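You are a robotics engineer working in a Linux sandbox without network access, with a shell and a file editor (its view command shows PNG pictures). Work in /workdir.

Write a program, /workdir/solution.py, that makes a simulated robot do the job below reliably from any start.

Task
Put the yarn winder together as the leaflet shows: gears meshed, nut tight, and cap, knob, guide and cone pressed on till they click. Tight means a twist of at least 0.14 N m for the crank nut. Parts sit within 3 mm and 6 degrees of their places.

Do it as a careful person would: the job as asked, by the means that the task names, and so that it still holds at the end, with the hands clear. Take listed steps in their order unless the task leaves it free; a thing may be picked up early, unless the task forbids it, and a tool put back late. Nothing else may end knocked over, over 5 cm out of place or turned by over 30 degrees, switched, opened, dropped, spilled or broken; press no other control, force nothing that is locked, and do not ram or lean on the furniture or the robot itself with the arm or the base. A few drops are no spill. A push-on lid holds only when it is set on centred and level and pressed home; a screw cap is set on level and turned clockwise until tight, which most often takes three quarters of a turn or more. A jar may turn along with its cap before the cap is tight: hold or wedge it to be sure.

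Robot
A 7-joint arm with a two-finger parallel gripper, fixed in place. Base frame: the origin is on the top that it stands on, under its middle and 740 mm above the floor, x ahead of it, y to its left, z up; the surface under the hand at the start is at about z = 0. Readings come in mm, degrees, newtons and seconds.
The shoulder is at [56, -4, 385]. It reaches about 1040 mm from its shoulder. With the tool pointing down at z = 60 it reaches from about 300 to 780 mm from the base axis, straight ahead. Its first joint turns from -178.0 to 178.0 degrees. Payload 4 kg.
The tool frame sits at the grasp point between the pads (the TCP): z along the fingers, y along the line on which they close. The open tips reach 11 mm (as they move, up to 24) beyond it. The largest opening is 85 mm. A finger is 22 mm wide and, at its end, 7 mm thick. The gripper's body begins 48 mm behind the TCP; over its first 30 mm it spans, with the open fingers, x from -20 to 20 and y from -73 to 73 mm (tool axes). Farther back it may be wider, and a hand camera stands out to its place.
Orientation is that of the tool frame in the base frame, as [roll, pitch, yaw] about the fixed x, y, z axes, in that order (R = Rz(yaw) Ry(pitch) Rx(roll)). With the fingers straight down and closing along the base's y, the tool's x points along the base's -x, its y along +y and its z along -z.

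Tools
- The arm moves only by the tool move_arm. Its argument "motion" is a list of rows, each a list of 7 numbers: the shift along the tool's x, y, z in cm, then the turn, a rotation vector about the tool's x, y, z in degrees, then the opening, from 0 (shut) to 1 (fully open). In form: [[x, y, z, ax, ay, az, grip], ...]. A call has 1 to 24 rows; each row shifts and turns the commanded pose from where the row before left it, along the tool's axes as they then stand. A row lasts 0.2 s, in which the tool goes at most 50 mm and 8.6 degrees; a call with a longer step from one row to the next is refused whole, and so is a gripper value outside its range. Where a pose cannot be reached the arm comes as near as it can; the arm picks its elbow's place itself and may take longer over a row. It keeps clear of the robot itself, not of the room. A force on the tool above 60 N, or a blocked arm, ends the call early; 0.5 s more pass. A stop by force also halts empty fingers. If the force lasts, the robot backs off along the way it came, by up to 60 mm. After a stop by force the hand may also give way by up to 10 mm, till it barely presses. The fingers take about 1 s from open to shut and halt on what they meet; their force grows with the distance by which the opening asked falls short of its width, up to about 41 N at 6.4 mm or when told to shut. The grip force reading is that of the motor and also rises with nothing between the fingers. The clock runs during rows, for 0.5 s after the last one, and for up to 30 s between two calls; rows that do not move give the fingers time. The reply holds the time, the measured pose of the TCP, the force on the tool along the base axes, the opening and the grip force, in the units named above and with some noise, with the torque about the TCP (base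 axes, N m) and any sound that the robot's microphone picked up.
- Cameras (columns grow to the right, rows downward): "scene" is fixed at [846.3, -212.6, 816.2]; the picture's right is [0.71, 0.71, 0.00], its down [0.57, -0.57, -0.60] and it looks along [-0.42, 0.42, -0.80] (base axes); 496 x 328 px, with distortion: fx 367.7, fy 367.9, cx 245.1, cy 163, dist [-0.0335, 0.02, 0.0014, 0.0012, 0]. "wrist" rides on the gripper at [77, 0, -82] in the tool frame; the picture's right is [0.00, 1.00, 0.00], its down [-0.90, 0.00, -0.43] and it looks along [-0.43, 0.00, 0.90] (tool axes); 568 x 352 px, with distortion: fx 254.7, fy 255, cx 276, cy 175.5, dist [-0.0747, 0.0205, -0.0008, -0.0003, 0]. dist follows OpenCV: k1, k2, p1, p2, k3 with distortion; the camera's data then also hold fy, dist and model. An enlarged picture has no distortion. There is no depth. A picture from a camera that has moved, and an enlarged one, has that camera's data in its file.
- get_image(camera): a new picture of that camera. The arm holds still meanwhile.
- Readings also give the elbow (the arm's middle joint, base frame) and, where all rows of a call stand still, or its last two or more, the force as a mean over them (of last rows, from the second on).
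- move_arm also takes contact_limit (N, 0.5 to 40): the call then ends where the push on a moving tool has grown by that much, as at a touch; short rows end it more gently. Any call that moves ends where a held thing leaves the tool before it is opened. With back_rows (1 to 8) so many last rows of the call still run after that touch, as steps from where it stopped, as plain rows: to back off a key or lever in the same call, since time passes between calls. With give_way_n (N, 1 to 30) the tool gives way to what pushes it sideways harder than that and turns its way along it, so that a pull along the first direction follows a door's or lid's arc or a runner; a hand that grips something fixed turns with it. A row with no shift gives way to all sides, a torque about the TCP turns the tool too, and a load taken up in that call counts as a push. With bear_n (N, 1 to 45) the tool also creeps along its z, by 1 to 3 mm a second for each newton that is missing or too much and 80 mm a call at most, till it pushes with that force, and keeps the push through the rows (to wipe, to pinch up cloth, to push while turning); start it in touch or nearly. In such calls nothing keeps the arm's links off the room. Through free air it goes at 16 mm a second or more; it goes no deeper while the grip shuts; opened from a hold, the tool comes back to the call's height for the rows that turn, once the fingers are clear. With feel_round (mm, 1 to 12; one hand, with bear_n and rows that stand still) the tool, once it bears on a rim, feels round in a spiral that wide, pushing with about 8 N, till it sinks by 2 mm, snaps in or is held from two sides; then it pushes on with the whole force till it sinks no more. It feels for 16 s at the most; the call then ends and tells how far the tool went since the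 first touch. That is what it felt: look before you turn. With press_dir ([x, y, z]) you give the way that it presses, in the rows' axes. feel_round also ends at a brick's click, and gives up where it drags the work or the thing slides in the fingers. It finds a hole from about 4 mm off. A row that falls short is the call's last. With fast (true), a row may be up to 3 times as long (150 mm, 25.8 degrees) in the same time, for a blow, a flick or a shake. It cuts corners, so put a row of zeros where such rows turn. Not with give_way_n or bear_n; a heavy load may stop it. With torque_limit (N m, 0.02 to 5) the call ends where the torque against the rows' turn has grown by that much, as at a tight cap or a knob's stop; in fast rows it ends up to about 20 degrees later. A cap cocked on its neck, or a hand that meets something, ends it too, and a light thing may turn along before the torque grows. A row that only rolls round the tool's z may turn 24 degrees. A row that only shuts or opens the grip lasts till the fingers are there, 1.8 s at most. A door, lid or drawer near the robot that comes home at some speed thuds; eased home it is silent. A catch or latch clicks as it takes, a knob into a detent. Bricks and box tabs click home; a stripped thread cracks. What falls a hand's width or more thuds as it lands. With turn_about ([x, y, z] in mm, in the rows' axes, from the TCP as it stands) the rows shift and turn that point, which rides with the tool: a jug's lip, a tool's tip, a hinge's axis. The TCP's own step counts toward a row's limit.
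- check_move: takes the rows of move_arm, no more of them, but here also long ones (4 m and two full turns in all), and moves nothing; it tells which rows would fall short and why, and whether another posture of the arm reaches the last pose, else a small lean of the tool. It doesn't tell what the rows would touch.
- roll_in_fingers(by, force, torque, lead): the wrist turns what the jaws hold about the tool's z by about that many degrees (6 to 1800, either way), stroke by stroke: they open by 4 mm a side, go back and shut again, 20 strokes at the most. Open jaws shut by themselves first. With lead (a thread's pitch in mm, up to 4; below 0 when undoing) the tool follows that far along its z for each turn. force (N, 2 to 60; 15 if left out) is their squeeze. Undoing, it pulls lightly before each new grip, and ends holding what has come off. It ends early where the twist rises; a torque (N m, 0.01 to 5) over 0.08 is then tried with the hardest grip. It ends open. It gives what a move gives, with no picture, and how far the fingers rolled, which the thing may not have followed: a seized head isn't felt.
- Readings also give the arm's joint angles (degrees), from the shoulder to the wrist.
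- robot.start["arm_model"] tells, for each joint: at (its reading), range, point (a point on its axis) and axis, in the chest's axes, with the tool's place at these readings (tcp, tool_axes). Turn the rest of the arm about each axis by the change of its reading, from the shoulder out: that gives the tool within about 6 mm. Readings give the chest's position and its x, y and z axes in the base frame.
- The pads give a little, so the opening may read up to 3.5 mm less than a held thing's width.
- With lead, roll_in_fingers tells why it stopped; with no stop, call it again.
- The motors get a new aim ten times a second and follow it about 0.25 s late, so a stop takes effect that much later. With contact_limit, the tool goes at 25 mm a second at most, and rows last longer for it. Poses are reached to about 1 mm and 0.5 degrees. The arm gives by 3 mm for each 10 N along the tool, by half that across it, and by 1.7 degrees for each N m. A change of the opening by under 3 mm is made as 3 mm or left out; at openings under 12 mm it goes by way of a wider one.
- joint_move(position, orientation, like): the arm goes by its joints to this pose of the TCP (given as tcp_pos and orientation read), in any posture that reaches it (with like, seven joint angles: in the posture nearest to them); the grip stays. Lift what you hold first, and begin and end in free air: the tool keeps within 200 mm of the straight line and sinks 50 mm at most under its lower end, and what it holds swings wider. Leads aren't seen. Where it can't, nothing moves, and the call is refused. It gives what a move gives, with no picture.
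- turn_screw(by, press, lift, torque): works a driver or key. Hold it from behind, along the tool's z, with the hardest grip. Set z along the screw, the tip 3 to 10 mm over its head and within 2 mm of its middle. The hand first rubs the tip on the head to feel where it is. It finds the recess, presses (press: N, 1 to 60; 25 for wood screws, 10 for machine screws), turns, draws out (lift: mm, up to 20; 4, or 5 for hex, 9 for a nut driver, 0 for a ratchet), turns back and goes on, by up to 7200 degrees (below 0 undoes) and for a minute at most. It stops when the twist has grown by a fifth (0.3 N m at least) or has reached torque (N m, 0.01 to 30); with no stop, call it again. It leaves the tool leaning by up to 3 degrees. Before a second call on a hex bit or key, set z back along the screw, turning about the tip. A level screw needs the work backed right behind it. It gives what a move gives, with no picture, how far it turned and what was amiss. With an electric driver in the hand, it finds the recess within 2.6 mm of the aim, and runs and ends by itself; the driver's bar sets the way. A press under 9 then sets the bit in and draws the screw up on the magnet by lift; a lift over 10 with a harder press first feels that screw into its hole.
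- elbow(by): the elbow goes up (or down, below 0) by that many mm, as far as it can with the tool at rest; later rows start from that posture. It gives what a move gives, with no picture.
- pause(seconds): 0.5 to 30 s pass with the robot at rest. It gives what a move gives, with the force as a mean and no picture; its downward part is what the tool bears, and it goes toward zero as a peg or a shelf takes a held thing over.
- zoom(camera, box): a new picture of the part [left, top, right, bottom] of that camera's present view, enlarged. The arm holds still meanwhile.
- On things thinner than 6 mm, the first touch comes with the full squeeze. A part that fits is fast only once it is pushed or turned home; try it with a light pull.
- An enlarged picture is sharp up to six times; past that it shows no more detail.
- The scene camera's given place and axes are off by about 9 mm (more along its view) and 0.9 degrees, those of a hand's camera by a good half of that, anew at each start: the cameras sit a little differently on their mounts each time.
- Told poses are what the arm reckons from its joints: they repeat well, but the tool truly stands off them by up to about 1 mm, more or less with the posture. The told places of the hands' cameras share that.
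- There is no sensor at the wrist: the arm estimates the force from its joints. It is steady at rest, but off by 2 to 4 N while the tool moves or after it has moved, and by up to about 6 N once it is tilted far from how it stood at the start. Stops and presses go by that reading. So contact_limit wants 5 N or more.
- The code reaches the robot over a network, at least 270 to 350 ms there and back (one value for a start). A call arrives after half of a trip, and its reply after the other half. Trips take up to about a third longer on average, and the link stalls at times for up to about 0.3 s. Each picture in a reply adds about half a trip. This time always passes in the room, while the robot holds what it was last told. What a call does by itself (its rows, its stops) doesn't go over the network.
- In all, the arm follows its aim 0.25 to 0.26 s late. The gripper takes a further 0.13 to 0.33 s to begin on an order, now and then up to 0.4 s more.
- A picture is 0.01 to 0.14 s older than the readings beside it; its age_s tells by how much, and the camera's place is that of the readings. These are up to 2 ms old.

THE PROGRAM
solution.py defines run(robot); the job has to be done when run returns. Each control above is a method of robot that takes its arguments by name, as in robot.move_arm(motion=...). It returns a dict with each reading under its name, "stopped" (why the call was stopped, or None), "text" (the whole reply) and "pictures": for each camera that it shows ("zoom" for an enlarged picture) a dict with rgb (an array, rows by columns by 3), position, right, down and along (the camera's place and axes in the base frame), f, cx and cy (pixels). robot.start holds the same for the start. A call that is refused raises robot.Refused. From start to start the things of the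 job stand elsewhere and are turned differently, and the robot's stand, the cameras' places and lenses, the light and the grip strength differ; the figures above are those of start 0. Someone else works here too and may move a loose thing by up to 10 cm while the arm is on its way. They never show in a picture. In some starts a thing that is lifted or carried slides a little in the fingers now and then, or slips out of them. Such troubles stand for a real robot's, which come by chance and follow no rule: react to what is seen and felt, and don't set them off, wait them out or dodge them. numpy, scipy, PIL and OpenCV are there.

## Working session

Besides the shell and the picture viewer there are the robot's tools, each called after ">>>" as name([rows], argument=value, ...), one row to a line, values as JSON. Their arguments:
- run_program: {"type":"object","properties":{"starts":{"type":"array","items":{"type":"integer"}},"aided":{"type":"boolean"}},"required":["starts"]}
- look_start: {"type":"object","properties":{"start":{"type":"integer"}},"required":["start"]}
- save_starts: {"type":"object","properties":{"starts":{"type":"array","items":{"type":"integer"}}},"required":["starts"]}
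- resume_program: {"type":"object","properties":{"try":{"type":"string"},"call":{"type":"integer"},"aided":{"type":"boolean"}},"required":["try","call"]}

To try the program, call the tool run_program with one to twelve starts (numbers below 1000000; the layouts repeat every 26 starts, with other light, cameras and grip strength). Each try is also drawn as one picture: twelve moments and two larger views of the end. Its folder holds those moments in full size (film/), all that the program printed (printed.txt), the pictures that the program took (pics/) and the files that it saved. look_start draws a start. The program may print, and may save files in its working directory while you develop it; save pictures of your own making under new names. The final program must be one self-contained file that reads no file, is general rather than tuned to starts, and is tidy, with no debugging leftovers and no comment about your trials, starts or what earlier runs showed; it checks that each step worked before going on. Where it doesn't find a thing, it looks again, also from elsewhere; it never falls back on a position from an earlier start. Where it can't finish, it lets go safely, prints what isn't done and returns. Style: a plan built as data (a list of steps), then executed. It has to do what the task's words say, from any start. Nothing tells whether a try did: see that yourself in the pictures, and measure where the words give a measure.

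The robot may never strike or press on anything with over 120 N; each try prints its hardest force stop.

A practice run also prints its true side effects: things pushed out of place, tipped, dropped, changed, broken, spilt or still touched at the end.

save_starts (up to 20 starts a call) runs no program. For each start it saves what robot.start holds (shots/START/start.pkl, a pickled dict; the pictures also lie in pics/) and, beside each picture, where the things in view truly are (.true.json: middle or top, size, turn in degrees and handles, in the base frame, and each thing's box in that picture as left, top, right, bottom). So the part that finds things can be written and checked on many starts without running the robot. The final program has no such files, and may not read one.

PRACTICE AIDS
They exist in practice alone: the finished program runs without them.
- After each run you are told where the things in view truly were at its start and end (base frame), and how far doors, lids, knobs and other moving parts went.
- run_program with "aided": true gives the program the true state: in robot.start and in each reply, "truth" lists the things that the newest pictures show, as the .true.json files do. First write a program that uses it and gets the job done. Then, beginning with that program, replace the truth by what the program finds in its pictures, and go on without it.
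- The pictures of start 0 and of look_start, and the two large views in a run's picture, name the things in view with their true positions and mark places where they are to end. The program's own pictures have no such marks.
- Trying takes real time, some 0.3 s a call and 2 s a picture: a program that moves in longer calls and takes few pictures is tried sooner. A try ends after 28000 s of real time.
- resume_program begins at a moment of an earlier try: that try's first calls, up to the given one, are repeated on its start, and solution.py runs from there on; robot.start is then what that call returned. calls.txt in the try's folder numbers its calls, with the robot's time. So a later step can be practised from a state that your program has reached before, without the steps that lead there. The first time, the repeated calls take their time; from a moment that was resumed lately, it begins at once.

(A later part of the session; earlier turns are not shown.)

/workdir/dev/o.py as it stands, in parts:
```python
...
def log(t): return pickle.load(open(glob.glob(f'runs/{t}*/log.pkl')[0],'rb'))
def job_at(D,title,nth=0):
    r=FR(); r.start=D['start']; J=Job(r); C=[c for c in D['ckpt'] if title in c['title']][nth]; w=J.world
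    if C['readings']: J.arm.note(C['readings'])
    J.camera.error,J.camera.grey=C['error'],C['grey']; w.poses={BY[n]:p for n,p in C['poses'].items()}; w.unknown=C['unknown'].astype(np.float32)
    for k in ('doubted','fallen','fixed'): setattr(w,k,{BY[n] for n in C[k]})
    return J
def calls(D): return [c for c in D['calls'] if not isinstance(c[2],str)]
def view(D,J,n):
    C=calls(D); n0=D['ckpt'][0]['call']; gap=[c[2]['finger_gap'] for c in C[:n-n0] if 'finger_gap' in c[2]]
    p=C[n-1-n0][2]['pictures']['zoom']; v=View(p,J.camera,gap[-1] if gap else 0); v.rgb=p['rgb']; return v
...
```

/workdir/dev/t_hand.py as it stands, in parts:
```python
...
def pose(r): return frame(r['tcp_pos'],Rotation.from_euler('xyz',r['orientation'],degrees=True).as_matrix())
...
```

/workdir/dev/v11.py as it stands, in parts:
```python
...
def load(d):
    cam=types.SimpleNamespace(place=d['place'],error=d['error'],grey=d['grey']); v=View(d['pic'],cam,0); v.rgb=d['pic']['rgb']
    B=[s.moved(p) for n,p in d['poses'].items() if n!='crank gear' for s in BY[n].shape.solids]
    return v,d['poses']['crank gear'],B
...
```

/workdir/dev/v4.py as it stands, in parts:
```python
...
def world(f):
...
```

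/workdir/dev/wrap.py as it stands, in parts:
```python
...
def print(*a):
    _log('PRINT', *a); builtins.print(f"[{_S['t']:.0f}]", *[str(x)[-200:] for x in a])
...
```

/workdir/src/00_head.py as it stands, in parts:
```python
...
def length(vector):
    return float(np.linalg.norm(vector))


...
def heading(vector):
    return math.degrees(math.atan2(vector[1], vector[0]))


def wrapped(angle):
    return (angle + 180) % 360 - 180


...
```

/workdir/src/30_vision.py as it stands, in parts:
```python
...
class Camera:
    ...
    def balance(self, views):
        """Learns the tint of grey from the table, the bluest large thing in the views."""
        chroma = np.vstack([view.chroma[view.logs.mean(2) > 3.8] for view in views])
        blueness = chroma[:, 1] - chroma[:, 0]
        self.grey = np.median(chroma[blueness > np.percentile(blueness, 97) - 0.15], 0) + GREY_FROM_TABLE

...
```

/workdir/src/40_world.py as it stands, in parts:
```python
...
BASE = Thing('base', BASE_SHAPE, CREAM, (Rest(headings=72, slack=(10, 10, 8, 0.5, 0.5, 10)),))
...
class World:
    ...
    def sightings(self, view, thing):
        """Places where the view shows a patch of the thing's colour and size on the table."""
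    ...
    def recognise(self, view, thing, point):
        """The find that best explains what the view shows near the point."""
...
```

```bash
cd /workdir && cat src/20_arm.py src/60_hand.py
```

```text
# ------------------------------------------------------------------------------------------ arm

SHOULDER = np.array([60.0, 0.0, 384.8])
UPPER_ARM, FOREARM, HAND = 420.7, 314.3, 309.5
ELBOW_OFFSET = np.array([0, 12.5, 0])
JOINT_RANGES = np.array([(-120, 120), (0, 115), (-90, 90), (14, 143), (-175, 175), (-113, 113), (-170, 170)])
DOWN = np.diag([1.0, -1.0, -1.0])
WIDEST = 85.0
GIVE = np.array([0.15, 0.15, 0.3])


def reach_for(poses):
    """The swing and lean of the upper arm and the bend of the elbow, in radians, that bring the wrist to each pose."""
    wrist = poses[:, :3, 3] - HAND * poses[:, :3, 2] - SHOULDER
    bend = np.arccos(np.clip(((wrist ** 2).sum(1) - UPPER_ARM ** 2 - FOREARM ** 2) / (2 * UPPER_ARM * FOREARM), -1, 1))
    lean = (np.arctan2(np.hypot(wrist[:, 0], wrist[:, 1]), wrist[:, 2])
            - np.arctan2(FOREARM * np.sin(bend), UPPER_ARM + FOREARM * np.cos(bend)))
    return np.arctan2(wrist[:, 1], wrist[:, 0]), lean, bend


def elbows_for(poses):
    swing, lean, _ = reach_for(poses)
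    return SHOULDER + UPPER_ARM * np.c_[np.sin(lean) * np.cos(swing), np.sin(lean) * np.sin(swing), np.cos(lean)]


def joints_for(poses):
    """Joint angles that put the tool at each pose with the elbow up and the third joint at zero."""
    poses = np.reshape(poses, (-1, 4, 4))
    swing, lean, bend = reach_for(poses)
    forearm = Rotation.from_euler('ZY', np.c_[swing, lean + bend])
    along = forearm.apply(poses[:, :3, 2], inverse=True)
    roll = np.arctan(-along[:, 1] / (along[:, 0] + 1e-9)) * (np.abs(along[:, 1]) > 0.02)
    pitch = np.arctan2(along[:, 0] * np.cos(roll) - along[:, 1] * np.sin(roll), along[:, 2])
    across = (forearm * Rotation.from_euler('ZY', np.c_[-roll, pitch])).apply(poses[:, :3, 0], inverse=True)
    return np.degrees(np.c_[swing, lean, 0 * lean, bend, roll, pitch, np.arctan2(across[:, 1], -across[:, 0])])


def poses_at(joints):
    """The tool's pose for each row of joint angles."""
    swing, lean, twist, bend, roll, pitch, spin = np.radians(np.reshape(joints, (-1, 7))).T
    upper = Rotation.from_euler('ZYZ', np.c_[swing, lean, -twist])
    forearm = upper * Rotation.from_euler('YZ', np.c_[bend, -roll])
    poses = np.tile(np.eye(4), (len(swing), 1, 1))
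    poses[:, :3, :3] = (forearm * Rotation.from_euler('YZ', np.c_[pitch, np.pi - spin])).as_matrix()
    elbow = upper.apply(UP * UPPER_ARM + ELBOW_OFFSET) - Rotation.from_rotvec(np.outer(swing, UP)).apply(ELBOW_OFFSET)
    poses[:, :3, 3] = SHOULDER + elbow + forearm.apply(UP * FOREARM) + HAND * poses[:, :3, 2]
    return poses


def leeway(joints):
    """For each row of joint angles, how far it stays from the limits; below 0 is out of reach."""
    return np.minimum(joints - JOINT_RANGES[:, 0], JOINT_RANGES[:, 1] - joints).min(-1)


class Arm:
    """The robot's controls in terms of poses. `pose` is where the tool is, `aim` where it is told to be."""

    def __init__(self, robot):
        self.robot = robot
        self.clicks = 0
        self.note(robot.start)
        self.aim, self.opening = self.pose, min(self.gap, WIDEST)

    def note(self, reply):
        self.pose = frame(reply['tcp_pos'], Rotation.from_euler('xyz', reply['orientation'], degrees=True).as_matrix())
        self.gap, self.joints = reply['finger_gap'], np.array(reply['joint angles'])
        self.force, self.text = np.array(reply['force']), reply['text']
        self.clicks += sum(row.startswith('heard') and ('snap' in row or 'click' in row)
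                           for row in self.text.splitlines())

    def call(self, control, **arguments):
        try:
            reply = getattr(self.robot, control)(**arguments)
        except self.robot.Refused as refusal:
            raise Setback(f'{control} was refused: {refusal}') from None
        if 'tcp_pos' in reply:
            self.note(reply)
        return reply

    def give(self, force):
        """How far the tool gives way to the force."""
        axes = self.pose[:3, :3]
        return axes @ (GIVE * (force @ axes))

    def follow(self, poses, rest=1, **options):
        """Moves through the poses and rests for some rows. Tells whether something stopped it."""
        poses = np.array([*poses, *[[self.aim, *poses][-1]] * rest])
        for some in np.array_split(poses, math.ceil(len(poses) / 24)):
            steps = [inverse(before) @ after for before, after in zip([self.aim, *some], some)]
            rows = [np.r_[step[:3, 3] / 10, turn_of(step[:3, :3]), self.opening / WIDEST].tolist() for step in steps]
            stopped = self.call('move_arm', motion=rows, **options)['stopped']
            fell_short = 'out of reach' in self.text
            if stopped or fell_short:
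                self.aim = self.pose
                if fell_short:
                    self.swing(self.pose, self.joints)
                return True
            self.aim = some[-1]
        return False

    def go(self, *poses):
        """Goes straight to each of the poses in turn. Tells whether something stopped it."""
        return self.follow([between for a, b in zip([self.aim, *poses], poses) for between in line(a, b)])

    def slide(self, shift, step=30.0, rest=1):
        """Shifts the aim by at most `step` mm a row. Tells whether something stopped it."""
        return self.follow(line(self.aim, shifted(self.aim, shift), step), rest)

    def feel(self, pose, force, step=2.5):
        """Goes slowly towards the pose. Tells whether it ended at a touch."""
        start = self.aim
        touched = self.follow(line(start, pose, step, 3.0), rest=0, contact_limit=force)
        if touched:
            way = unit((pose - start)[:3, 3])
            self.aim = shifted(start, way * (way @ (self.pose - start)[:3, 3]))
        return touched

    def bear(self, force, idle):
        """Shifts the aim so that the hand presses straight down with the force; `idle` is the reading in free air."""
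        self.slide(self.give(self.force - idle - UP * force), 1.5, rest=2)

    def creep(self, poses, force, idle, **options):
        """Moves through the poses while it creeps down to keep up the force."""
        stopped = self.follow(poses, rest=3, bear_n=force, press_dir=(-self.aim[2, :3]).tolist(), **options)
        self.aim = self.pose if stopped else shifted(self.pose, -self.give(self.force - idle))

    def screw(self, angle, twist, pitch):
        """Turns what stands between the fingers by up to the angle. Tells whether the twist was reached."""
        self.call('roll_in_fingers', by=angle, force=30, torque=twist, lead=pitch)
        self.aim, self.opening = self.pose, self.gap
        return 'twist' in self.text

    def jaws(self, opening):
        self.opening = float(min(opening, WIDEST))
        self.follow([])

    def swing(self, pose, joints):
        """Goes by the joints to the pose, in this posture. Tells whether something stopped it."""
        angles = Rotation.from_matrix(pose[:3, :3]).as_euler('xyz', degrees=True)
        stopped = self.call('joint_move', position=pose[:3, 3].tolist(), orientation=angles.tolist(),
                            like=joints.tolist())['stopped']
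        self.aim = self.pose if stopped else pose
        return bool(stopped)


# ----------------------------------------------------------------------------------------- hand

HOVER = 16.0
NEAR = 230.0


class Hand:
    """Moves about the room, looks at things, and takes and leaves parts."""

    def __init__(self, robot):
        self.arm = Arm(robot)
        self.camera = Camera(self.arm)
        self.world = World(self.camera)
        self.load = None
        self.goal = self.arm.pose
        self.trail = []
        self.rays = {}

    @property
    def load_pose(self):
        return self.arm.pose @ inverse(self.load.hold)

    def swing(self, joints, piece=50):
        """Goes by the joints, in pieces that keep the tool near a straight line."""
        start = self.arm.joints
        count = math.ceil(np.abs((joints - start) * (1, 1, 1, 1, 1, 1, 0.35)).max() / piece)
        for between in np.linspace(start, joints, count + 1)[1:]:
            try:
                stopped = self.arm.swing(poses_at(between)[0], between)
            except Setback:
                stopped = self.swing(between, piece / 3) if piece > 10 else self.arm.go(poses_at(between)[0])
            self.check_way(stopped)

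    def check_way(self, stopped):
        if self.load and (self.arm.gap < self.load.width / 2 or 'left the tool' in self.arm.text):
            part, self.load = self.load.part, None
            self.world.lose(part, self.arm.pose)
            raise Setback(f'the {part.name} slipped out of the fingers')
        if stopped:
            raise Setback('the hand met something on its way')

    def travel(self, goal, opening=0.0):
        """Goes to the pose by a way that is clear for the hand and its load."""
        arm, room, cloud = self.arm, self.world.room(), np.vstack(hand_clouds(45))
        if self.load:
            cloud = np.vstack([cloud, carry(inverse(self.load.hold), self.load.part.shape.cloud)])
        self.goal = goal
        (first, last), berths = zip(*(way_out(pose, cloud, room) for pose in (arm.pose, goal)))
        if first[2, 3] > arm.pose[2, 3]:
            self.check_way(arm.go(first))
        for joints in route(np.array([arm.joints, joints_for(last)[0]]), berths, self.trail[-12:], cloud, room):
            self.trail.append(arm.joints)
            self.swing(joints)
        arm.opening = opening
        self.check_way(arm.go(goal))

    def look_at(self, point, distance, wish, *subjects):
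        self.travel(viewpoint(point, distance, wish, self.camera, self.arm.joints, self.world.room(),
                              self.world.solids(*subjects, *self.world.doubted)))

    def look_anew(self, thing, point, distance):
        """Looks at the point from a slant and a side that suit the thing and have not just been used for it."""
        used = self.rays.setdefault(thing, [])
        face = self.world.poses[thing][:3, :3] @ thing.face if thing in self.world.poses else np.zeros(3)

        def wish(backs, joints):
            slant = np.degrees(np.arccos(np.clip(backs[:, 2], -1, 1)))
            return 0.6 * np.abs(slant - 30) - 40 * backs @ face + sum(35 * (backs @ ray > 0.85) for ray in used[-3:])

        self.look_at(point, distance, wish, thing)
        used.append(unit((self.arm.pose @ self.camera.place)[:3, 3] - point))

    def seek(self, thing):
        """Looks from one place after another until the thing is found."""
        for looks, point in enumerate(self.world.leads(thing)):
            if thing not in self.world.doubted:
                break
            if looks == 3 and thing.grip:
                self.world.fallen.add(thing)
            with contextlib.suppress(Setback):
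                self.look_anew(thing, point, 340)
                self.world.glance()
        if thing in self.world.doubted:
            raise Setback(f'the {thing.name} is nowhere to be seen')

    def inspect(self, thing):
        """Measures where the thing lies, from close by."""
        for _ in range(3):
            self.seek(thing)
            middle = self.world.middle(thing)
            self.look_anew(thing, middle, NEAR)
            self.world.doubted.add(thing)
            self.world.examine(thing, middle)
            self.world.glance()
            if thing not in self.world.doubted and length(self.world.middle(thing) - middle) < 40:
                return
        raise Setback(f'the {thing.name} cannot be made out')

    def approach(self, part, width, hold):
        """Brings the open fingers about the part, following it if it lies a little otherwise."""
        arm, world = self.arm, self.world
        self.travel(world.poses[part] @ hold @ frame(-UP * STANDOFF), width + PLAY)
        find = world.measure(part, world.poses[part], (2, 2, 0.5, 1.5, 1.5, 3))
        if find.score < part.sure / 2 or length(carry(find.pose, part.shape.middle) - world.middle(part)) > 3.5:
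            raise Setback(f'the {part.name} is not where it was seen')
        world.poses[part] = find.pose
        grasp = find.pose @ hold
        if arm.go(grasp @ frame(-UP * 40)) or arm.feel(grasp, 9, 5):
            self.withdraw()
            raise Setback(f'the fingers met something beside the {part.name}')

    def take(self, plan):
        arm, part = self.arm, plan.part
        self.approach(part, plan.width, plan.hold)
        arm.jaws(0)
        if not 0.8 * plan.width - 1 < arm.gap < 1.1 * plan.width + 2:
            arm.jaws(plan.width + PLAY)
            self.withdraw()
            raise Setback(f'the fingers did not close on the {part.name}')
        pose = self.world.poses.pop(part)
        self.load = replace(plan, hold=inverse(pose) @ arm.pose, source=pose)
        self.lift(24)

    def lift(self, height):
        self.check_way(self.arm.slide(UP * height, 8, rest=0))

    def hover(self, target, height):
        """Brings the load to this height over the target."""
        self.travel(shifted(target, UP * (height + 8)) @ self.load.hold)
        self.check_way(self.arm.go(shifted(target, UP * height) @ self.load.hold))

    def let_go(self, idle):
        """Eases off, opens the fingers and draws them back."""
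        self.arm.bear(1, idle)
        load, self.world.poses[self.load.part], self.load = self.load, self.load_pose, None
        self.arm.jaws(load.width + PLAY)
        self.withdraw()

    def withdraw(self):
        self.arm.slide(-self.arm.aim[:3, 2] * STANDOFF, 11)

    def lower_load(self):
        """Lowers the load until it touches, and leaves it there."""
        part, idle = self.load.part, self.arm.force
        drop = carry(self.load_pose, part.shape.cloud)[:, 2].min() + 8
        self.arm.feel(shifted(self.arm.aim, -UP * drop), 6)
        self.check_way(False)
        self.let_go(idle)
        self.world.fallen.add(part)

    def put_down(self, target):
        self.hover(target, HOVER)
        self.lower_load()

    def park_load(self):
        """Leaves the load on free table, or else where it came from."""
        load, room = self.load, self.world.room()
        plan = transfer(load.part, self.load_pose, Holds(load.width, load.hold[None], np.zeros(1)),
                        *parking(load.part, self.arm.pose[:3, 3], room), room)
        self.put_down(plan.target if plan else load.source)

    def lay(self, plan):
        self.take(plan)
        self.put_down(plan.target)

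    def set_aside(self, part):
        """Moves the part to where it is out of the way. Tells whether that can be done."""
        self.inspect(part)
        plan = next(layings(part, self.world.poses[part], self.world.room(part), self.arm.joints), None)
        if plan:
            self.lay(plan)
        return plan is not None
```

```bash
cd /workdir && ls dev && cat dev/o.py && cat dev/wrap.py && ls -t dev/v1*.py | head -5
```

```text
b1.py
build.sh
c1.py
c2.py
c3.py
c4.py
chk.py
d1.py
d10.py
d2.py
d3.py
d4.py
d5.py
d6.py
d7.py
d8.py
d9.py
drop.py
e1.py
e2.py
e3.py
e4.py
ed.py
fit0.py
h1.py
h2.py
h3.py
kin0.py
lib0.py
m1.py
m2.py
m3.py
m4.py
mont.py
o.py
q1.py
q2.py
resume.py
s1.py
sheet.py
t_hand.py
v1.py
v10.py
v11.py
v2.py
v3.py
v4.py
v5.py
v6.py
v7.py
v8.py
v9.py
wrap.py
x1.py
x2.py
# offline access to a run's log
import sys,pickle,glob,time; sys.path.insert(0,'dev')
exec(''.join(open(f).read() for f in sorted(glob.glob('src/*.py'))))
from fit0 import grid as mont
np.set_printoptions(precision=2,suppress=True,linewidth=200)
BY={t.name:t for t in (*LOOSE,BASE,LEAFLET)}
class FR:
    class Refused(Exception): pass
def log(t): return pickle.load(open(glob.glob(f'runs/{t}*/log.pkl')[0],'rb'))
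def job_at(D,title,nth=0):
    r=FR(); r.start=D['start']; J=Job(r); C=[c for c in D['ckpt'] if title in c['title']][nth]; w=J.world
    if C['readings']: J.arm.note(C['readings'])
    J.camera.error,J.camera.grey=C['error'],C['grey']; w.poses={BY[n]:p for n,p in C['poses'].items()}; w.unknown=C['unknown'].astype(np.float32)
    for k in ('doubted','fallen','fixed'): setattr(w,k,{BY[n] for n in C[k]})
    return J
def calls(D): return [c for c in D['calls'] if not isinstance(c[2],str)]
def view(D,J,n):
    C=calls(D); n0=D['ckpt'][0]['call']; gap=[c[2]['finger_gap'] for c in C[:n-n0] if 'finger_gap' in c[2]]
    p=C[n-1-n0][2]['pictures']['zoom']; v=View(p,J.camera,gap[-1] if gap else 0); v.rgb=p['rgb']; return v
def overlay(v,items,sc=1):
    im=cv2.resize(v.rgb,None,fx=sc,fy=sc,interpolation=cv2.INTER_CUBIC)[:,:,::-1].copy()
    for th,pose in items:
        if pose is None: continue
        P,_,O=th.shape.edges(carry(inverse(pose),v.eye[:3,3])) if th.shape.forms else (th.shape.solids[0].surface(20),0,np.ones((999,3)))
        for u,o in zip(v.project(carry(pose,P)),O): cv2.circle(im,tuple(np.round(((u+.5)*sc-.5)*8).astype(int).clip(-99999,99999).tolist()),9,(0,255,0) if o.any() else (255,0,255),-1,cv2.LINE_AA,3)
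    return im
def hmap(room):
    h=room.heights; return cv2.applyColorMap(np.uint8(np.clip(np.where(h<0,0,np.sqrt(np.maximum(h,0))*8+30),0,255)),cv2.COLORMAP_TURBO)[50:790,160:960][::-1,::-1].copy()
def fits(D,lo=0,hi=1e9,name='',cols=5,out='out/a.png',size=300):
    J=job_at(D,'',-1); ims=[]
    for n,nm,pose,score,err in D['fits']:
        if lo<=n<=hi and name in nm:
            J.camera.error=err; im=overlay(view(D,J,n),[(BY[nm],pose)]); im=cv2.resize(im[:,im.shape[1]//2-im.shape[0]//2:][:,:im.shape[0]],(size,size),interpolation=cv2.INTER_AREA)
            cv2.putText(im,f'{n} {nm.split()[-1]} {score:.2f}',(4,size-8),0,.55,(0,255,255),2); ims.append(im)
    mont(ims,cols,out); print(len(ims))


# ---- dev wrapper: logging only
import pickle, time, traceback
np.set_printoptions(suppress=True, linewidth=200, precision=1)
_S = dict(t=0.0, n=0, truth={}, calls=[], fits=[], cpu=time.process_time())
_KNOWN = ('time_s', 'tcp_pos', 'orientation', 'force:', 'torque', 'finger_gap', 'grip_force', 'joint angles', 'elbow', 'joints allow', 'chest', 'mean')
import builtins
_LINES = []
def _log(*a):
    _LINES.append(' '.join([f"[{_S['t']:6.1f} #{_S['n']}]", *map(str, a)]))
def print(*a):
    _log('PRINT', *a); builtins.print(f"[{_S['t']:.0f}]", *[str(x)[-200:] for x in a])
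def _wrap(cls, name, before=None, after=None):
    old = getattr(cls, name)
    def new(self, *a, **k):
        if before: before(self, *a, **k)
        r = old(self, *a, **k)
        if after: after(self, r, *a, **k)
        return r
    setattr(cls, name, new)
def _call(self, r, control, **k):
    _S['n'] += 1
    _S['t'] = r.get('time_s', _S['t'])
    for t in r.get('truth', None) or []: _S['truth'][t['name']] = t
    _S['calls'].append((control, k, {a: b for a, b in r.items()}))
    if control != 'zoom':
        extra = [l[:110] for l in r['text'].split('\n') if not l.startswith(_KNOWN)]
        opts = {a: b for a, b in k.items() if a not in ('motion', 'position', 'orientation', 'like', 'press_dir')}
        _log('   ', control[:5], len(k.get('motion', [])), opts or '', self.pose[:3, 3], f'tilt {angle_between(self.pose[:3, 2], -UP):.0f}', 'F', self.force, 'g', self.gap,
             self.joints.round().astype(int) if control[0] == 'j' else '', extra or '')
_wrap(Arm, 'call', after=_call)
_old_call = Arm.call
def _call2(self, control, **k):
    try: return _old_call(self, control, **k)
    except Setback as e:
        _S['calls'].append((control, k, str(e))); _log('REFUSED', e); raise
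Arm.call = _call2
def _desc(thing, find):
    if find.pose is None: return 'none'
    m = carry(find.pose, thing.shape.middle); t = _S['truth'].get(thing.name)
    return f"s={find.score:.2f} sup={find.support:.0f} at {m} tilt {angle_between(find.pose[:3, 2], UP):.1f} " + (f"err {m - t['centre']} ttilt {t['tilt']}" if t else '')
def _rec(self, r, view, thing, point):
    _log('recognise', thing.name, np.array(point), _desc(thing, r)); _S['fits'].append((view.n, thing.name, r.pose, r.score, view.camera.error))
_wrap(World, 'recognise', after=_rec)
def _mea(self, r, thing, pose, slack):
    d = carry(r.pose, thing.shape.middle) - carry(pose, thing.shape.middle)
    _log('measure', thing.name, _desc(thing, r), 'moved', d.round(2).tolist(), turn_of(r.pose[:3, :3] @ pose[:3, :3].T))
    _S['fits'].append((_S['n'], thing.name, r.pose, r.score, self.camera.error))
_wrap(World, 'measure', after=_mea)
_wrap(Camera, 'take', after=lambda s, v, c: setattr(v, 'n', _S['n']))
_wrap(Camera, 'calibrate', after=lambda s, r, m, k: _log('calib', s.error[:3, 3], turn_of(s.error[:3, :3]).round(2).tolist(), 'base', r[0][:3, 3], round(heading(r[0][:3, 0]), 2), round(r[1], 2)))
_wrap(Hand, 'take', before=lambda s, p: _log('TAKE', p.part.name, f'cost {p.cost:.0f} width {p.width} tilts {angle_between((s.world.poses[p.part] @ p.hold)[:3, 2], -UP):.0f} {angle_between((p.target @ p.hold)[:3, 2], -UP):.0f} to', p.target[:3, 3], 'hold', p.hold[:3, 3]))
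_wrap(Hand, 'inspect', before=lambda s, t: _log('inspect', t.name))
_wrap(Hand, 'look_anew', before=lambda s, t, p, d: _log('look for', t.name, p, d))
_wrap(Hand, 'let_go', before=lambda s, i: _log('let go at', s.load_pose[:3, 3], 'in base', carry(inverse(s.world.poses[BASE]), s.load_pose[:3, 3])))
_wrap(Job, 'height_seen', after=lambda s, r, seat: _log('SEEN', seat.part.name, round(r, 1), _S['truth'].get(seat.part.name, {}).get('centre')))
_wrap(Job, 'thread', after=lambda s, r, seat, t: _log('threaded', round(s.height(seat), 1), 'off', (s.hand.load_pose - t)[:2, 3]))
_wrap(Job, 'attempt', before=lambda s, st: _log('=====', st.title, f"cpu {time.process_time() - _S['cpu']:.0f}"))
_BY = {t.name: t for t in (*LOOSE, BASE, LEAFLET)}
_S['ckpt'] = []
def _ckpt(job, step):
    w = job.world; nm = lambda c: [t.name for t in c]
    _S['ckpt'].append(dict(title=step.title, call=_S['n'], poses={t.name: p.copy() for t, p in w.poses.items()}, unknown=w.unknown.astype(np.float16), doubted=nm(w.doubted), fallen=nm(w.fallen), fixed=nm(w.fixed),
        last={t.name: p for t, p in w.last_known.items()}, error=job.camera.error, grey=job.camera.grey, opening=job.arm.opening, aim=job.arm.aim,
        cam={k: getattr(job.camera, k) for k in ('place', 'lens', 'distortion', 'size')}, readings={k: v for k, v in _S.get('last', {}).items() if k != 'pictures'}))
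_wrap(Job, 'attempt', before=_ckpt)
_LIMIT = 1400
def _guard(self, control, **k):
    if _S['t'] - _S.setdefault('t_step', 0) > 330 or _S['t'] > _LIMIT: raise RuntimeError('dev time limit')
_wrap(Arm, 'call', before=_guard)
_wrap(Job, 'attempt', before=lambda s, st: _S.update(t_step=_S['t'] or _S['start'].get('time_s', 0)))
def _keep(self, r): _S['last'] = r
_wrap(Arm, 'note', before=_keep)
def _restore(robot, C):
    global PLAN
    def cam_init(self, arm):
        self.arm = arm; self.error = C['error']; self.grey = C['grey']; self.__dict__.update(C['cam'])
    Camera.__init__ = cam_init
    old_arm = Arm.__init__
    def arm_init(self, robot):
        self.robot = robot; self.clicks = 0; self.note(C['readings']); self.opening = C['opening']; self.aim = C.get('aim', self.pose)
    Arm.__init__ = arm_init
    def job_init(job, r, robot):
        w = job.world; w.poses = {_BY[n]: p for n, p in C['poses'].items()}; w.unknown = C['unknown'].astype(np.float32)
        for k in ('doubted', 'fallen', 'fixed'): setattr(w, k, {_BY[n] for n in C[k]})
        w.last_known = {_BY[n]: p for n, p in C['last'].items()}
    _wrap(Job, '__init__', after=job_init)
    PLAN = PLAN[[s.title for s in PLAN].index(C['title']):]
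    _S['n'] = C['call']
_RESUME = None
_STOP = None
_run = run
def run(robot):
    _S['start'] = dict(robot.start)
    global PLAN
    if _RESUME:
        import base64, zlib
        _restore(robot, pickle.loads(zlib.decompress(base64.b64decode(_RESUME))))
    if _STOP: PLAN = PLAN[:[_STOP in s.title for s in PLAN].index(True) + 1]
    try: _run(robot)
    except Exception: print(traceback.format_exc())
    _log('END', f"cpu {time.process_time() - _S['cpu']:.0f}")
    builtins.print('END', round(_S['t']))
    open('log.txt', 'w').write('\n'.join(_LINES) + '\n')
    pickle.dump(_S, open('log.pkl', 'wb'))
dev/v11.py
dev/v10.py
dev/v1.py
```

```bash
cd /workdir && cat src/30_vision.py
```

```text
# --------------------------------------------------------------------------------------- vision

@dataclass(frozen=True)
class Colour:
    """A wedge about grey in the plane of log(red / green) and log(blue / green).

    `shades` bounds the log of its brightness against that of the table near it; with `gloss`,
    its dark faces may mirror the table's blue.
    """
    hue: float
    least: float
    most: float
    width: float
    flare: float = 0.0
    shades: tuple = None
    gloss: float = 0.0


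TABLE = Colour(136, 0.135, 0.48, 0.12)
BLUE = Colour(134, 0.43, 2.0, 0.2)
BLACK = Colour(-55, -0.145, 0.16, 0.15, shades=(-9, -0.15), gloss=0.4)
GREY = Colour(-55, -0.145, 0.08, 0.08)
WHITE = Colour(-55, -0.145, 0.06, 0.08, shades=(-0.45, 9))
CREAM = Colour(-60, -0.145, 0.22, 0.08, shades=(-0.45, 9))
RED = Colour(-3, 0.2, 3.0, 0.03, 0.25)
YELLOW = Colour(-79, 0.35, 3.0, 0.02, 0.18)
WOOD = Colour(-52, 0.14, 0.7, 0.03, 0.22)
GREY_FROM_TABLE = np.array([0.205, -0.195], np.float32)


def picture_pose(picture):
    axes = np.array([picture['right'], picture['down'], picture['along']], float).T
    return frame(picture['position'], Rotation.from_matrix(axes).as_matrix())


def sample(image, pixels):
    """The image's values at an array of pixels that has two axes before the last."""
    pixels = np.clip(pixels, -9, 9999).astype(np.float32)
    return cv2.remap(image, pixels[..., 0], pixels[..., 1], cv2.INTER_LINEAR)


def outlines(corners, size, grow=0):
    """A mask of the convex hulls of some sets of pixels."""
    mask = np.zeros(size, np.uint8)
    for pixels in corners:
        hull = cv2.convexHull(np.round(np.clip(pixels, -9999, 9999) * 8).astype(np.int32))
        cv2.fillConvexPoly(mask, hull, 1, shift=3)
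    return (cv2.dilate(mask, np.ones((2 * grow + 1,) * 2)) if grow else mask) > 0


class View:
    """One undistorted picture of the hand camera."""

    def __init__(self, picture, camera, gap):
        self.camera, self.told = camera, picture_pose(picture)
        self.tool = self.told @ inverse(camera.place)
        self.hand = [solid.moved(self.tool) for solid in fingers(gap)]
        self.focal, self.centre = picture['f'], np.array([picture['cx'], picture['cy']])
        self.size = picture['rgb'].shape[:2]
        self.logs = np.log(cv2.GaussianBlur(np.asarray(picture['rgb'], np.float32), (0, 0), 0.8) + 8)
        self.chroma = self.logs[..., ::2] - self.logs[..., 1:2]

    @property
    def eye(self):
        return self.told @ self.camera.error

    def project(self, points):
        local = carry(inverse(self.eye), points)
        return local[..., :2] / np.maximum(local[..., 2:], 1e-3) * self.focal + self.centre

    def shows(self, points, blockers=(), border=3):
        """Which points lie in the picture with neither the hand nor a blocker in front."""
        pixels, eye = self.project(points), self.eye[:3, 3]
        seen = ((pixels >= border) & (pixels < np.array(self.size[::-1]) - 1 - border)).all(-1)
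        for solid in (*self.hand, *blockers):
            seen[seen] = ~solid.hides(points[seen], eye)
        return seen

    def grain(self, point):
        """How many mm a pixel spans at the point."""
        return carry(inverse(self.eye), point)[2] / self.focal

    def at_height(self, pixel, height):
        ray = self.eye[:3, :3] @ (*(pixel - self.centre) / self.focal, 1)
        return self.eye[:3, 3] + ray * (height - self.eye[2, 3]) / ray[2]

    def cover(self, solids, grow=0):
        return outlines([self.project(solid.corners) for solid in solids], self.size, grow)

    def shade(self):
        """The log of each pixel's brightness against that of the table near it."""
        light, table = self.logs.mean(2), self.likeness(TABLE) + 1e-4
        sums = cv2.GaussianBlur(cv2.resize(np.dstack([light * table, table]), (48, 30), interpolation=cv2.INTER_AREA),
                                (0, 0), self.focal / 100)
        return light - cv2.resize(sums[..., 0] / sums[..., 1], self.size[::-1])

    def likeness(self, colour):
        """For each pixel, from 0 to 1, how surely it has the colour."""
        axes = turn(0, 0, colour.hue)[:2, :2].astype(np.float32)
        along, across = cv2.split(cv2.transform(self.chroma - self.camera.grey, axes.T))
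        least = colour.least + (colour.gloss * np.clip(self.shade + 0.5, -0.6, 0) if colour.gloss else 0)
        inside = np.minimum(np.minimum(along - least, colour.most - along),
                            colour.width + colour.flare * along - np.abs(across))
        if colour.shades:
            inside = np.minimum(inside, 0.2 * np.minimum(self.shade - colour.shades[0], colour.shades[1] - self.shade))
        return np.clip(0.5 + inside / 0.04, 0, 1)


class Camera:
    """The hand camera, with the error of its told place and the tint in which it shows grey."""

    def __init__(self, arm):
        picture = arm.robot.start['pictures']['wrist']
        self.arm = arm
        self.place = inverse(arm.pose) @ picture_pose(picture)
        self.error = frame()
        self.grey = None
        self.lens = np.array([[picture['f'], 0, picture['cx']], [0, picture['f'], picture['cy']], [0, 0, 1]])
        self.distortion = np.array(picture.get('dist', np.zeros(5)), float)
        self.size = np.array(picture['rgb'].shape[1::-1])

    def take(self, corners):
        reply = self.arm.call('zoom', camera='wrist', box=[int(round(c)) for c in corners])
        return View(reply['pictures']['zoom'], self, self.arm.gap)

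    def wide(self):
        return self.take([0, 0, *self.size])

    def close(self, point, radius):
        """An enlarged picture of a ball about the point."""
        local = carry(inverse(self.arm.pose @ self.place @ self.error), point)
        local[2] = max(local[2], 0.5 * length(local))
        pixel = cv2.projectPoints(local[None], np.zeros(3), np.zeros(3), self.lens, self.distortion)[0][0, 0]
        half = self.size * np.clip(self.lens[0, 0] * radius * length(local) / local[2] ** 2 / self.size[1], 1 / 12, 0.5)
        pixel = np.clip(pixel, half, self.size - half)
        return self.take([*pixel - half, *pixel + half])

    def balance(self, views):
        """Learns the tint of grey from the table, the bluest large thing in the views."""
        chroma = np.vstack([view.chroma[view.logs.mean(2) > 3.8] for view in views])
        blueness = chroma[:, 1] - chroma[:, 0]
        self.grey = np.median(chroma[blueness > np.percentile(blueness, 97) - 0.15], 0) + GREY_FROM_TABLE

    def calibrate(self, measured, marks):
        """Fits the error so that all views agree on a thing that stands on the table.

        `measured` lists each view with the pose that it shows; `marks` are points of the thing.
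        Gives the pose that they agree on, and the misfit that is left.
        """
        seen = [(view, view.project(carry(pose, marks)), view.grain(pose[:3, 3])) for view, pose in measured]
        guess = frame(measured[0][1][:3, 3] * (1, 1, 0), turn(0, 0, heading(measured[0][1][:3, 0])))
        slack = np.array([5, 5, 6, 0.6, 0.6, 0.6, 30, 30, 0.5, 0.1, 0.1, 5])

        def misfit(errors):
            self.error = frame(errors[:3], turn(*errors[3:6]))
            points = carry(guess @ frame(errors[6:9], turn(*errors[9:])), marks)
            offsets = [(view.project(points) - pixels) * grain for view, pixels, grain in seen]
            return np.r_[errors / slack, np.ravel(offsets) / 0.4]

        errors = optimize.least_squares(misfit, np.zeros(12)).x
        return guess @ frame(errors[6:9], turn(*errors[9:])), np.sqrt(np.mean(misfit(errors) ** 2))


@dataclass
class Find:
    """A fitted pose, the share of its edges that were found, and their number beyond chance."""
    pose: np.ndarray = None
    score: float = 0.0
    support: float = -math.inf

    def beats(self, other):
        """Whether this is so much the better fit that chance does not explain it."""
        return self.support > other.support + 4 and self.score > 1.3 * other.score


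def find_edges(view, like, shape, pose, reach, blockers):
    """Seeks the shape's edges within `reach` mm of where the pose puts them.

    Gives for each edge point in view its place, the direction of the search, the offset found
    and a weight, and also what share of the points was in view.
    """
    eye = view.eye[:3, 3]
    points, tangents, outward = shape.edges(carry(inverse(pose), eye))
    points = carry(pose, points)
    seen = view.shows(points, blockers)
    points, tangents, outward = points[seen], tangents[seen] @ pose[:3, :3].T, outward[seen] @ pose[:3, :3].T
    if len(points) < 4:
        return np.zeros((0, 3)), np.zeros((0, 3)), np.zeros(0), np.zeros(0), 0.0
    across = unit(np.cross(points - eye, tangents))
    across[(across * outward).sum(1) < 0] *= -1
    grain = view.grain(points.mean(0))
    reach = max(reach, 2 * grain)
    count = math.ceil(2 * reach / grain) + 6
    offsets = np.arange(-count, count + 1) * grain / 2
    pixels = view.project(points)
    strides = view.project(points + across) - pixels
    lines = pixels[:, None] + strides[:, None] * offsets[:, None]
    aside = unit(strides[:, None, ::-1] * (1, -1))
    profiles = np.mean([sample(view.logs, lines + aside * k) for k in (-1.5, 0, 1.5)], 0)
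    slope = np.linalg.norm(profiles[:, 6:-4] - profiles[:, 4:-6], axis=2)
    before, peak, after = slope[:, :-2], slope[:, 1:-1], slope[:, 2:]
    colours = sample(like, lines)
    inner, outer = colours[:, :-12], colours[:, 12:]
    fitting = np.where(outward.any(1)[:, None], (0.15 + 0.85 * inner) * (1 - 0.35 * outer), 0.7)
    weights = np.clip((peak - 0.015) / 0.07, 0, 1) * fitting * (peak >= after) * (peak > before)
    offsets = offsets[6:-6]
    best = np.arange(len(points)), (weights * np.exp(-(offsets / reach) ** 2)).argmax(1)
    bend = np.minimum(before[best] - 2 * peak[best] + after[best], -1e-9)
    found = offsets[best[1]] + np.clip((before[best] - after[best]) / bend, -1, 1) * grain / 4
    return points, across, found, weights[best], seen.mean()


def fit(thing, pose, views, slack, blockers=(), axes=np.eye(3), reaches=(4, 2, 1, 0.6)):
    """Moves the pose until the thing's edges lie on those in the views.

    `slack` says how far it may be off along and about `axes`.
    """
    likes = [view.likeness(thing.colour) for view in views]
    stiffness, total = 1 / np.square(slack), np.zeros(6)
    for reach in reaches:
        pivot = carry(pose, thing.shape.middle)
        rows, offsets, weights, grains, shares = [], [], [], [], []
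        for view, like in zip(views, likes):
            points, across, found, weight, share = find_edges(view, like, thing.shape, pose, reach, blockers)
            rows.append(np.c_[across @ axes, np.radians(np.cross(points - pivot, across) @ axes)])
            offsets.append(found)
            weights.append(weight)
            grains.append(np.full(len(found), view.grain(pivot)))
            shares.append(share)
        rows, offsets, weights, grains = map(np.concatenate, (rows, offsets, weights, grains))
        if len(rows) < 8:
            return Find(pose)
        noise, step = np.maximum(0.25, 0.7 * grains), np.zeros(6)
        for spread in np.linspace(reach, reach / 4, 8):
            trust = weights / (1 + ((offsets - rows @ step) / np.maximum(spread, noise)) ** 2) ** 2 / (2 * noise) ** 2
            step = np.linalg.solve(rows.T @ (rows * trust[:, None]) + np.diag(stiffness),
                                   rows.T @ (offsets * trust) - stiffness * total)
        total += step
        pose = frame(pivot + axes @ step[:3], turn(*axes @ step[3:])) @ shifted(pose, -pivot)
    agreement = weights * np.exp(-((offsets - rows @ step) / (2 * noise)) ** 2)
    return Find(pose, agreement.mean() * min(1.0, 2 * max(shares)), (agreement - 0.22).sum())


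def match_silhouettes(view, evidence, shape, poses):
    """Slides each pose, at its height, to where its silhouette takes in the most evidence.

    The poses share the place of their middle. Gives them best first, each with its mean evidence.
    """
    cells = 64
    middle = carry(poses[0], shape.middle)
    scale = shape.radius / 16 / view.grain(middle)
    corner = view.project(middle) - scale * cells / 2
    patch = sample(cv2.GaussianBlur(evidence, (0, 0), scale / 2.5),
                   corner + scale * np.dstack(np.meshgrid(*[np.arange(cells)] * 2)))
    corners = [(view.project(carry_each(poses, solid.corners)) - corner) / scale for solid in shape.bulk]
    stamps = np.array([outlines(pixels, (cells, cells)) for pixels in zip(*corners)], np.float32)
    sums = fft.irfft2(fft.rfft2(patch) * fft.rfft2(stamps).conj())
    sums = np.roll(sums, (14, 14), (1, 2))[:, :29, :29].reshape(len(poses), -1)
    matches = []
    for i in np.argsort(-sums.max(1))[:200]:
        down, right = np.array(divmod(sums[i].argmax(), 29)) - 14
        was = carry(poses[i], shape.middle)
        now = view.at_height(view.project(was) + scale * np.array([right, down]), was[2])
        matches.append((shifted(poses[i], now - was), sums[i].max() / stamps[i].sum()))
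    return matches
```

```bash
cd /workdir && cat > dev/v12.py <<'E'
# survey margins, offline
import sys; sys.path.insert(0,'dev')
from o import *
for t in sys.argv[1:]:
    for f in sorted(glob.glob(f'runs/{t}*/log.pkl')):
        D=pickle.load(open(f,'rb'))
        if 'survey' not in D['ckpt'][0]['title']: continue
        J=job_at(D,'survey'); C=calls(D)
        ns=[i+1 for i,c in enumerate(C) if c[0]=='zoom'][:3]
        views=[view(D,J,n) for n in ns]; J.camera.balance(views)
        true=job_at(D,'',-1).world.poses[BASE]
        t0=time.process_time(); good=[];bad=[]
        for v in views:
            for p in J.world.sightings(v,BASE)[:2]:
                r=J.world.recognise(v,BASE,p)
                if r.pose is None: continue
                ok=length((r.pose-true)[:2,3])<25 and abs(wrapped(heading(r.pose[:3,0])-heading(true[:3,0])))<10
                (good if ok else bad).append((round(r.score,2),round(r.support),round(length((r.pose-true)[:2,3]))))
        print(f.split('/')[1],'good',sorted(good)[::-1],'bad',sorted(bad)[::-1][:3],'cpu %.0f'%(time.process_time()-t0),flush=True)
E
export OMP_NUM_THREADS=1; (python3 dev/v12.py 034 031 > out/s1.txt 2>&1 & python3 dev/v12.py 033 > out/s2.txt 2>&1; wait); cat out/s1.txt out/s2.txt | sed 's/np.float64//g'
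```

```text
034_start180 good [((0.48), 140, 3), ((0.48), 139, 3)] bad [((0.3), 41, 404), ((0.3), 40, 997), ((0.09), 10, 639)] cpu 23
034_start181 good [((0.48), 135, 3), ((0.48), 135, 3), ((0.45), 120, 2), ((0.12), 20, 3)] bad [((0.26), 23, 344), ((0.02), -105, 600)] cpu 13
034_start183 good [((0.49), 141, 4), ((0.46), 137, 6), ((0.46), 137, 6)] bad [((0.12), -51, 635), ((0.0), -112, 599)] cpu 9
034_start184 good [((0.51), 153, 6), ((0.51), 153, 6), ((0.43), 110, 4)] bad [((0.28), 32, 417), ((0.01), -107, 605)] cpu 16
034_start185 good [((0.49), 130, 12), ((0.46), 126, 12), ((0.46), 126, 12)] bad [((0.12), -37, 509), ((0.0), -112, 617)] cpu 9
034_start187 good [((0.52), 160, 5), ((0.48), 148, 7)] bad [((0.25), 16, 439), ((0.1), -58, 631), ((0.0), -112, 618)] cpu 9
031_start137 good [((0.54), 170, 3), ((0.48), 143, 4)] bad [((0.35), 65, 219), ((0.3), 41, 272), ((0.29), 36, 260)] cpu 17
031_start138 good [((0.51), 82, 3), ((0.48), 137, 3), ((0.48), 136, 3)] bad [((0.23), 3, 452), ((0.0), -112, 648)] cpu 14
031_start141 good [((0.48), 106, 4), ((0.41), 100, 4), ((0.41), 100, 4)] bad [((0.11), -44, 486), ((0.0), -112, 643)] cpu 16
031_start142 good [((0.54), 166, 10), ((0.51), 165, 17)] bad [((0.29), 39, 124), ((0.29), 36, 647), ((0.27), 24, 417)] cpu 14
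031_start151 good [((0.5), 152, 2), ((0.5), 149, 2)] bad [((0.32), 51, 230), ((0.25), 14, 392), ((0.19), -15, 450)] cpu 26
031_start152 good [((0.49), 141, 3), ((0.48), 137, 5), ((0.48), 136, 5), ((0.27), 44, 5)] bad [((0.13), -21, 481), ((0.03), -98, 571)] cpu 16
031_start153 good [((0.56), 191, 12), ((0.48), 144, 8), ((0.48), 83, 18)] bad [((0.35), 66, 411), ((0.29), 35, 345), ((0.12), -41, 467)] cpu 16
031_start154 good [((0.42), 106, 4), ((0.41), 104, 2)] bad [((0.26), 20, 979), ((0.26), 19, 398), ((0.03), -99, 597)] cpu 21
031_start156 good [((0.49), 152, 5), ((0.49), 150, 4), ((0.46), 96, 11)] bad [((0.28), 29, 565), ((0.02), -100, 687), ((0.01), -109, 633)] cpu 17
031_start159 good [((0.48), 134, 7), ((0.41), 101, 14), ((0.41), 101, 13)] bad [((0.11), -41, 492), ((0.0), -112, 635)] cpu 17
031_start160 good [((0.48), 136, 8), ((0.42), 105, 15), ((0.42), 104, 15)] bad [((0.29), 35, 124), ((0.01), -109, 610)] cpu 16
031_start163 good [((0.53), 163, 5), ((0.52), 160, 3)] bad [((0.35), 66, 219), ((0.34), 63, 266), ((0.27), 27, 340)] cpu 17
033_start164 good [((0.46), 73, 9), ((0.43), 112, 8), ((0.43), 109, 9)] bad [((0.17), -15, 453), ((0.02), -104, 664)] cpu 20
033_start165 good [((0.53), 160, 8), ((0.52), 158, 8), ((0.44), 116, 4), ((0.3), 47, 4)] bad [((0.17), -18, 515), ((0.04), -95, 542)] cpu 16
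033_start166 good [((0.54), 130, 2), ((0.5), 147, 3), ((0.5), 147, 3)] bad [((0.18), -14, 469), ((0.01), -110, 638)] cpu 12
033_start168 good [((0.55), 169, 8), ((0.47), 132, 9)] bad [((0.33), 59, 283), ((0.23), 5, 654), ((0.11), -6, 576)] cpu 16
033_start169 good [((0.49), 143, 4), ((0.48), 137, 4)] bad [((0.3), 42, 425), ((0.17), -25, 471), ((0.09), -15, 489)] cpu 16
033_start170 good [((0.54), 129, 2), ((0.48), 138, 3), ((0.44), 117, 4)] bad [((0.14), -30, 486), ((0.0), -112, 642)] cpu 16
033_start172 good [((0.45), 117, 6), ((0.42), 104, 7), ((0.24), 37, 10)] bad [((0.22), -1, 417), ((0.06), -13, 560), ((0.02), -105, 573)] cpu 23
033_start173 good [((0.57), 183, 8), ((0.55), 94, 9), ((0.51), 163, 9)] bad [((0.34), 61, 408), ((0.07), -76, 729), ((0.0), -112, 724)] cpu 14
033_start174 good [((0.47), 130, 3), ((0.45), 122, 8), ((0.45), 120, 6), ((0.45), 119, 3)] bad [((0.0), -112, 612)] cpu 19
033_start175 good [((0.54), 177, 5), ((0.53), 175, 5), ((0.53), 163, 3)] bad [((0.33), 56, 265), ((0.26), 24, 593), ((0.0), -111, 604)] cpu 15
033_start176 good [((0.48), 147, 9), ((0.47), 132, 9), ((0.47), 132, 9)] bad [((0.33), 59, 415), ((0.22), 2, 621), ((0.0), -113, 605)] cpu 13
033_start178 good [((0.48), 135, 6), ((0.44), 114, 4)] bad [((0.31), 47, 393), ((0.14), -28, 484), ((0.02), -105, 642)] cpu 20
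```

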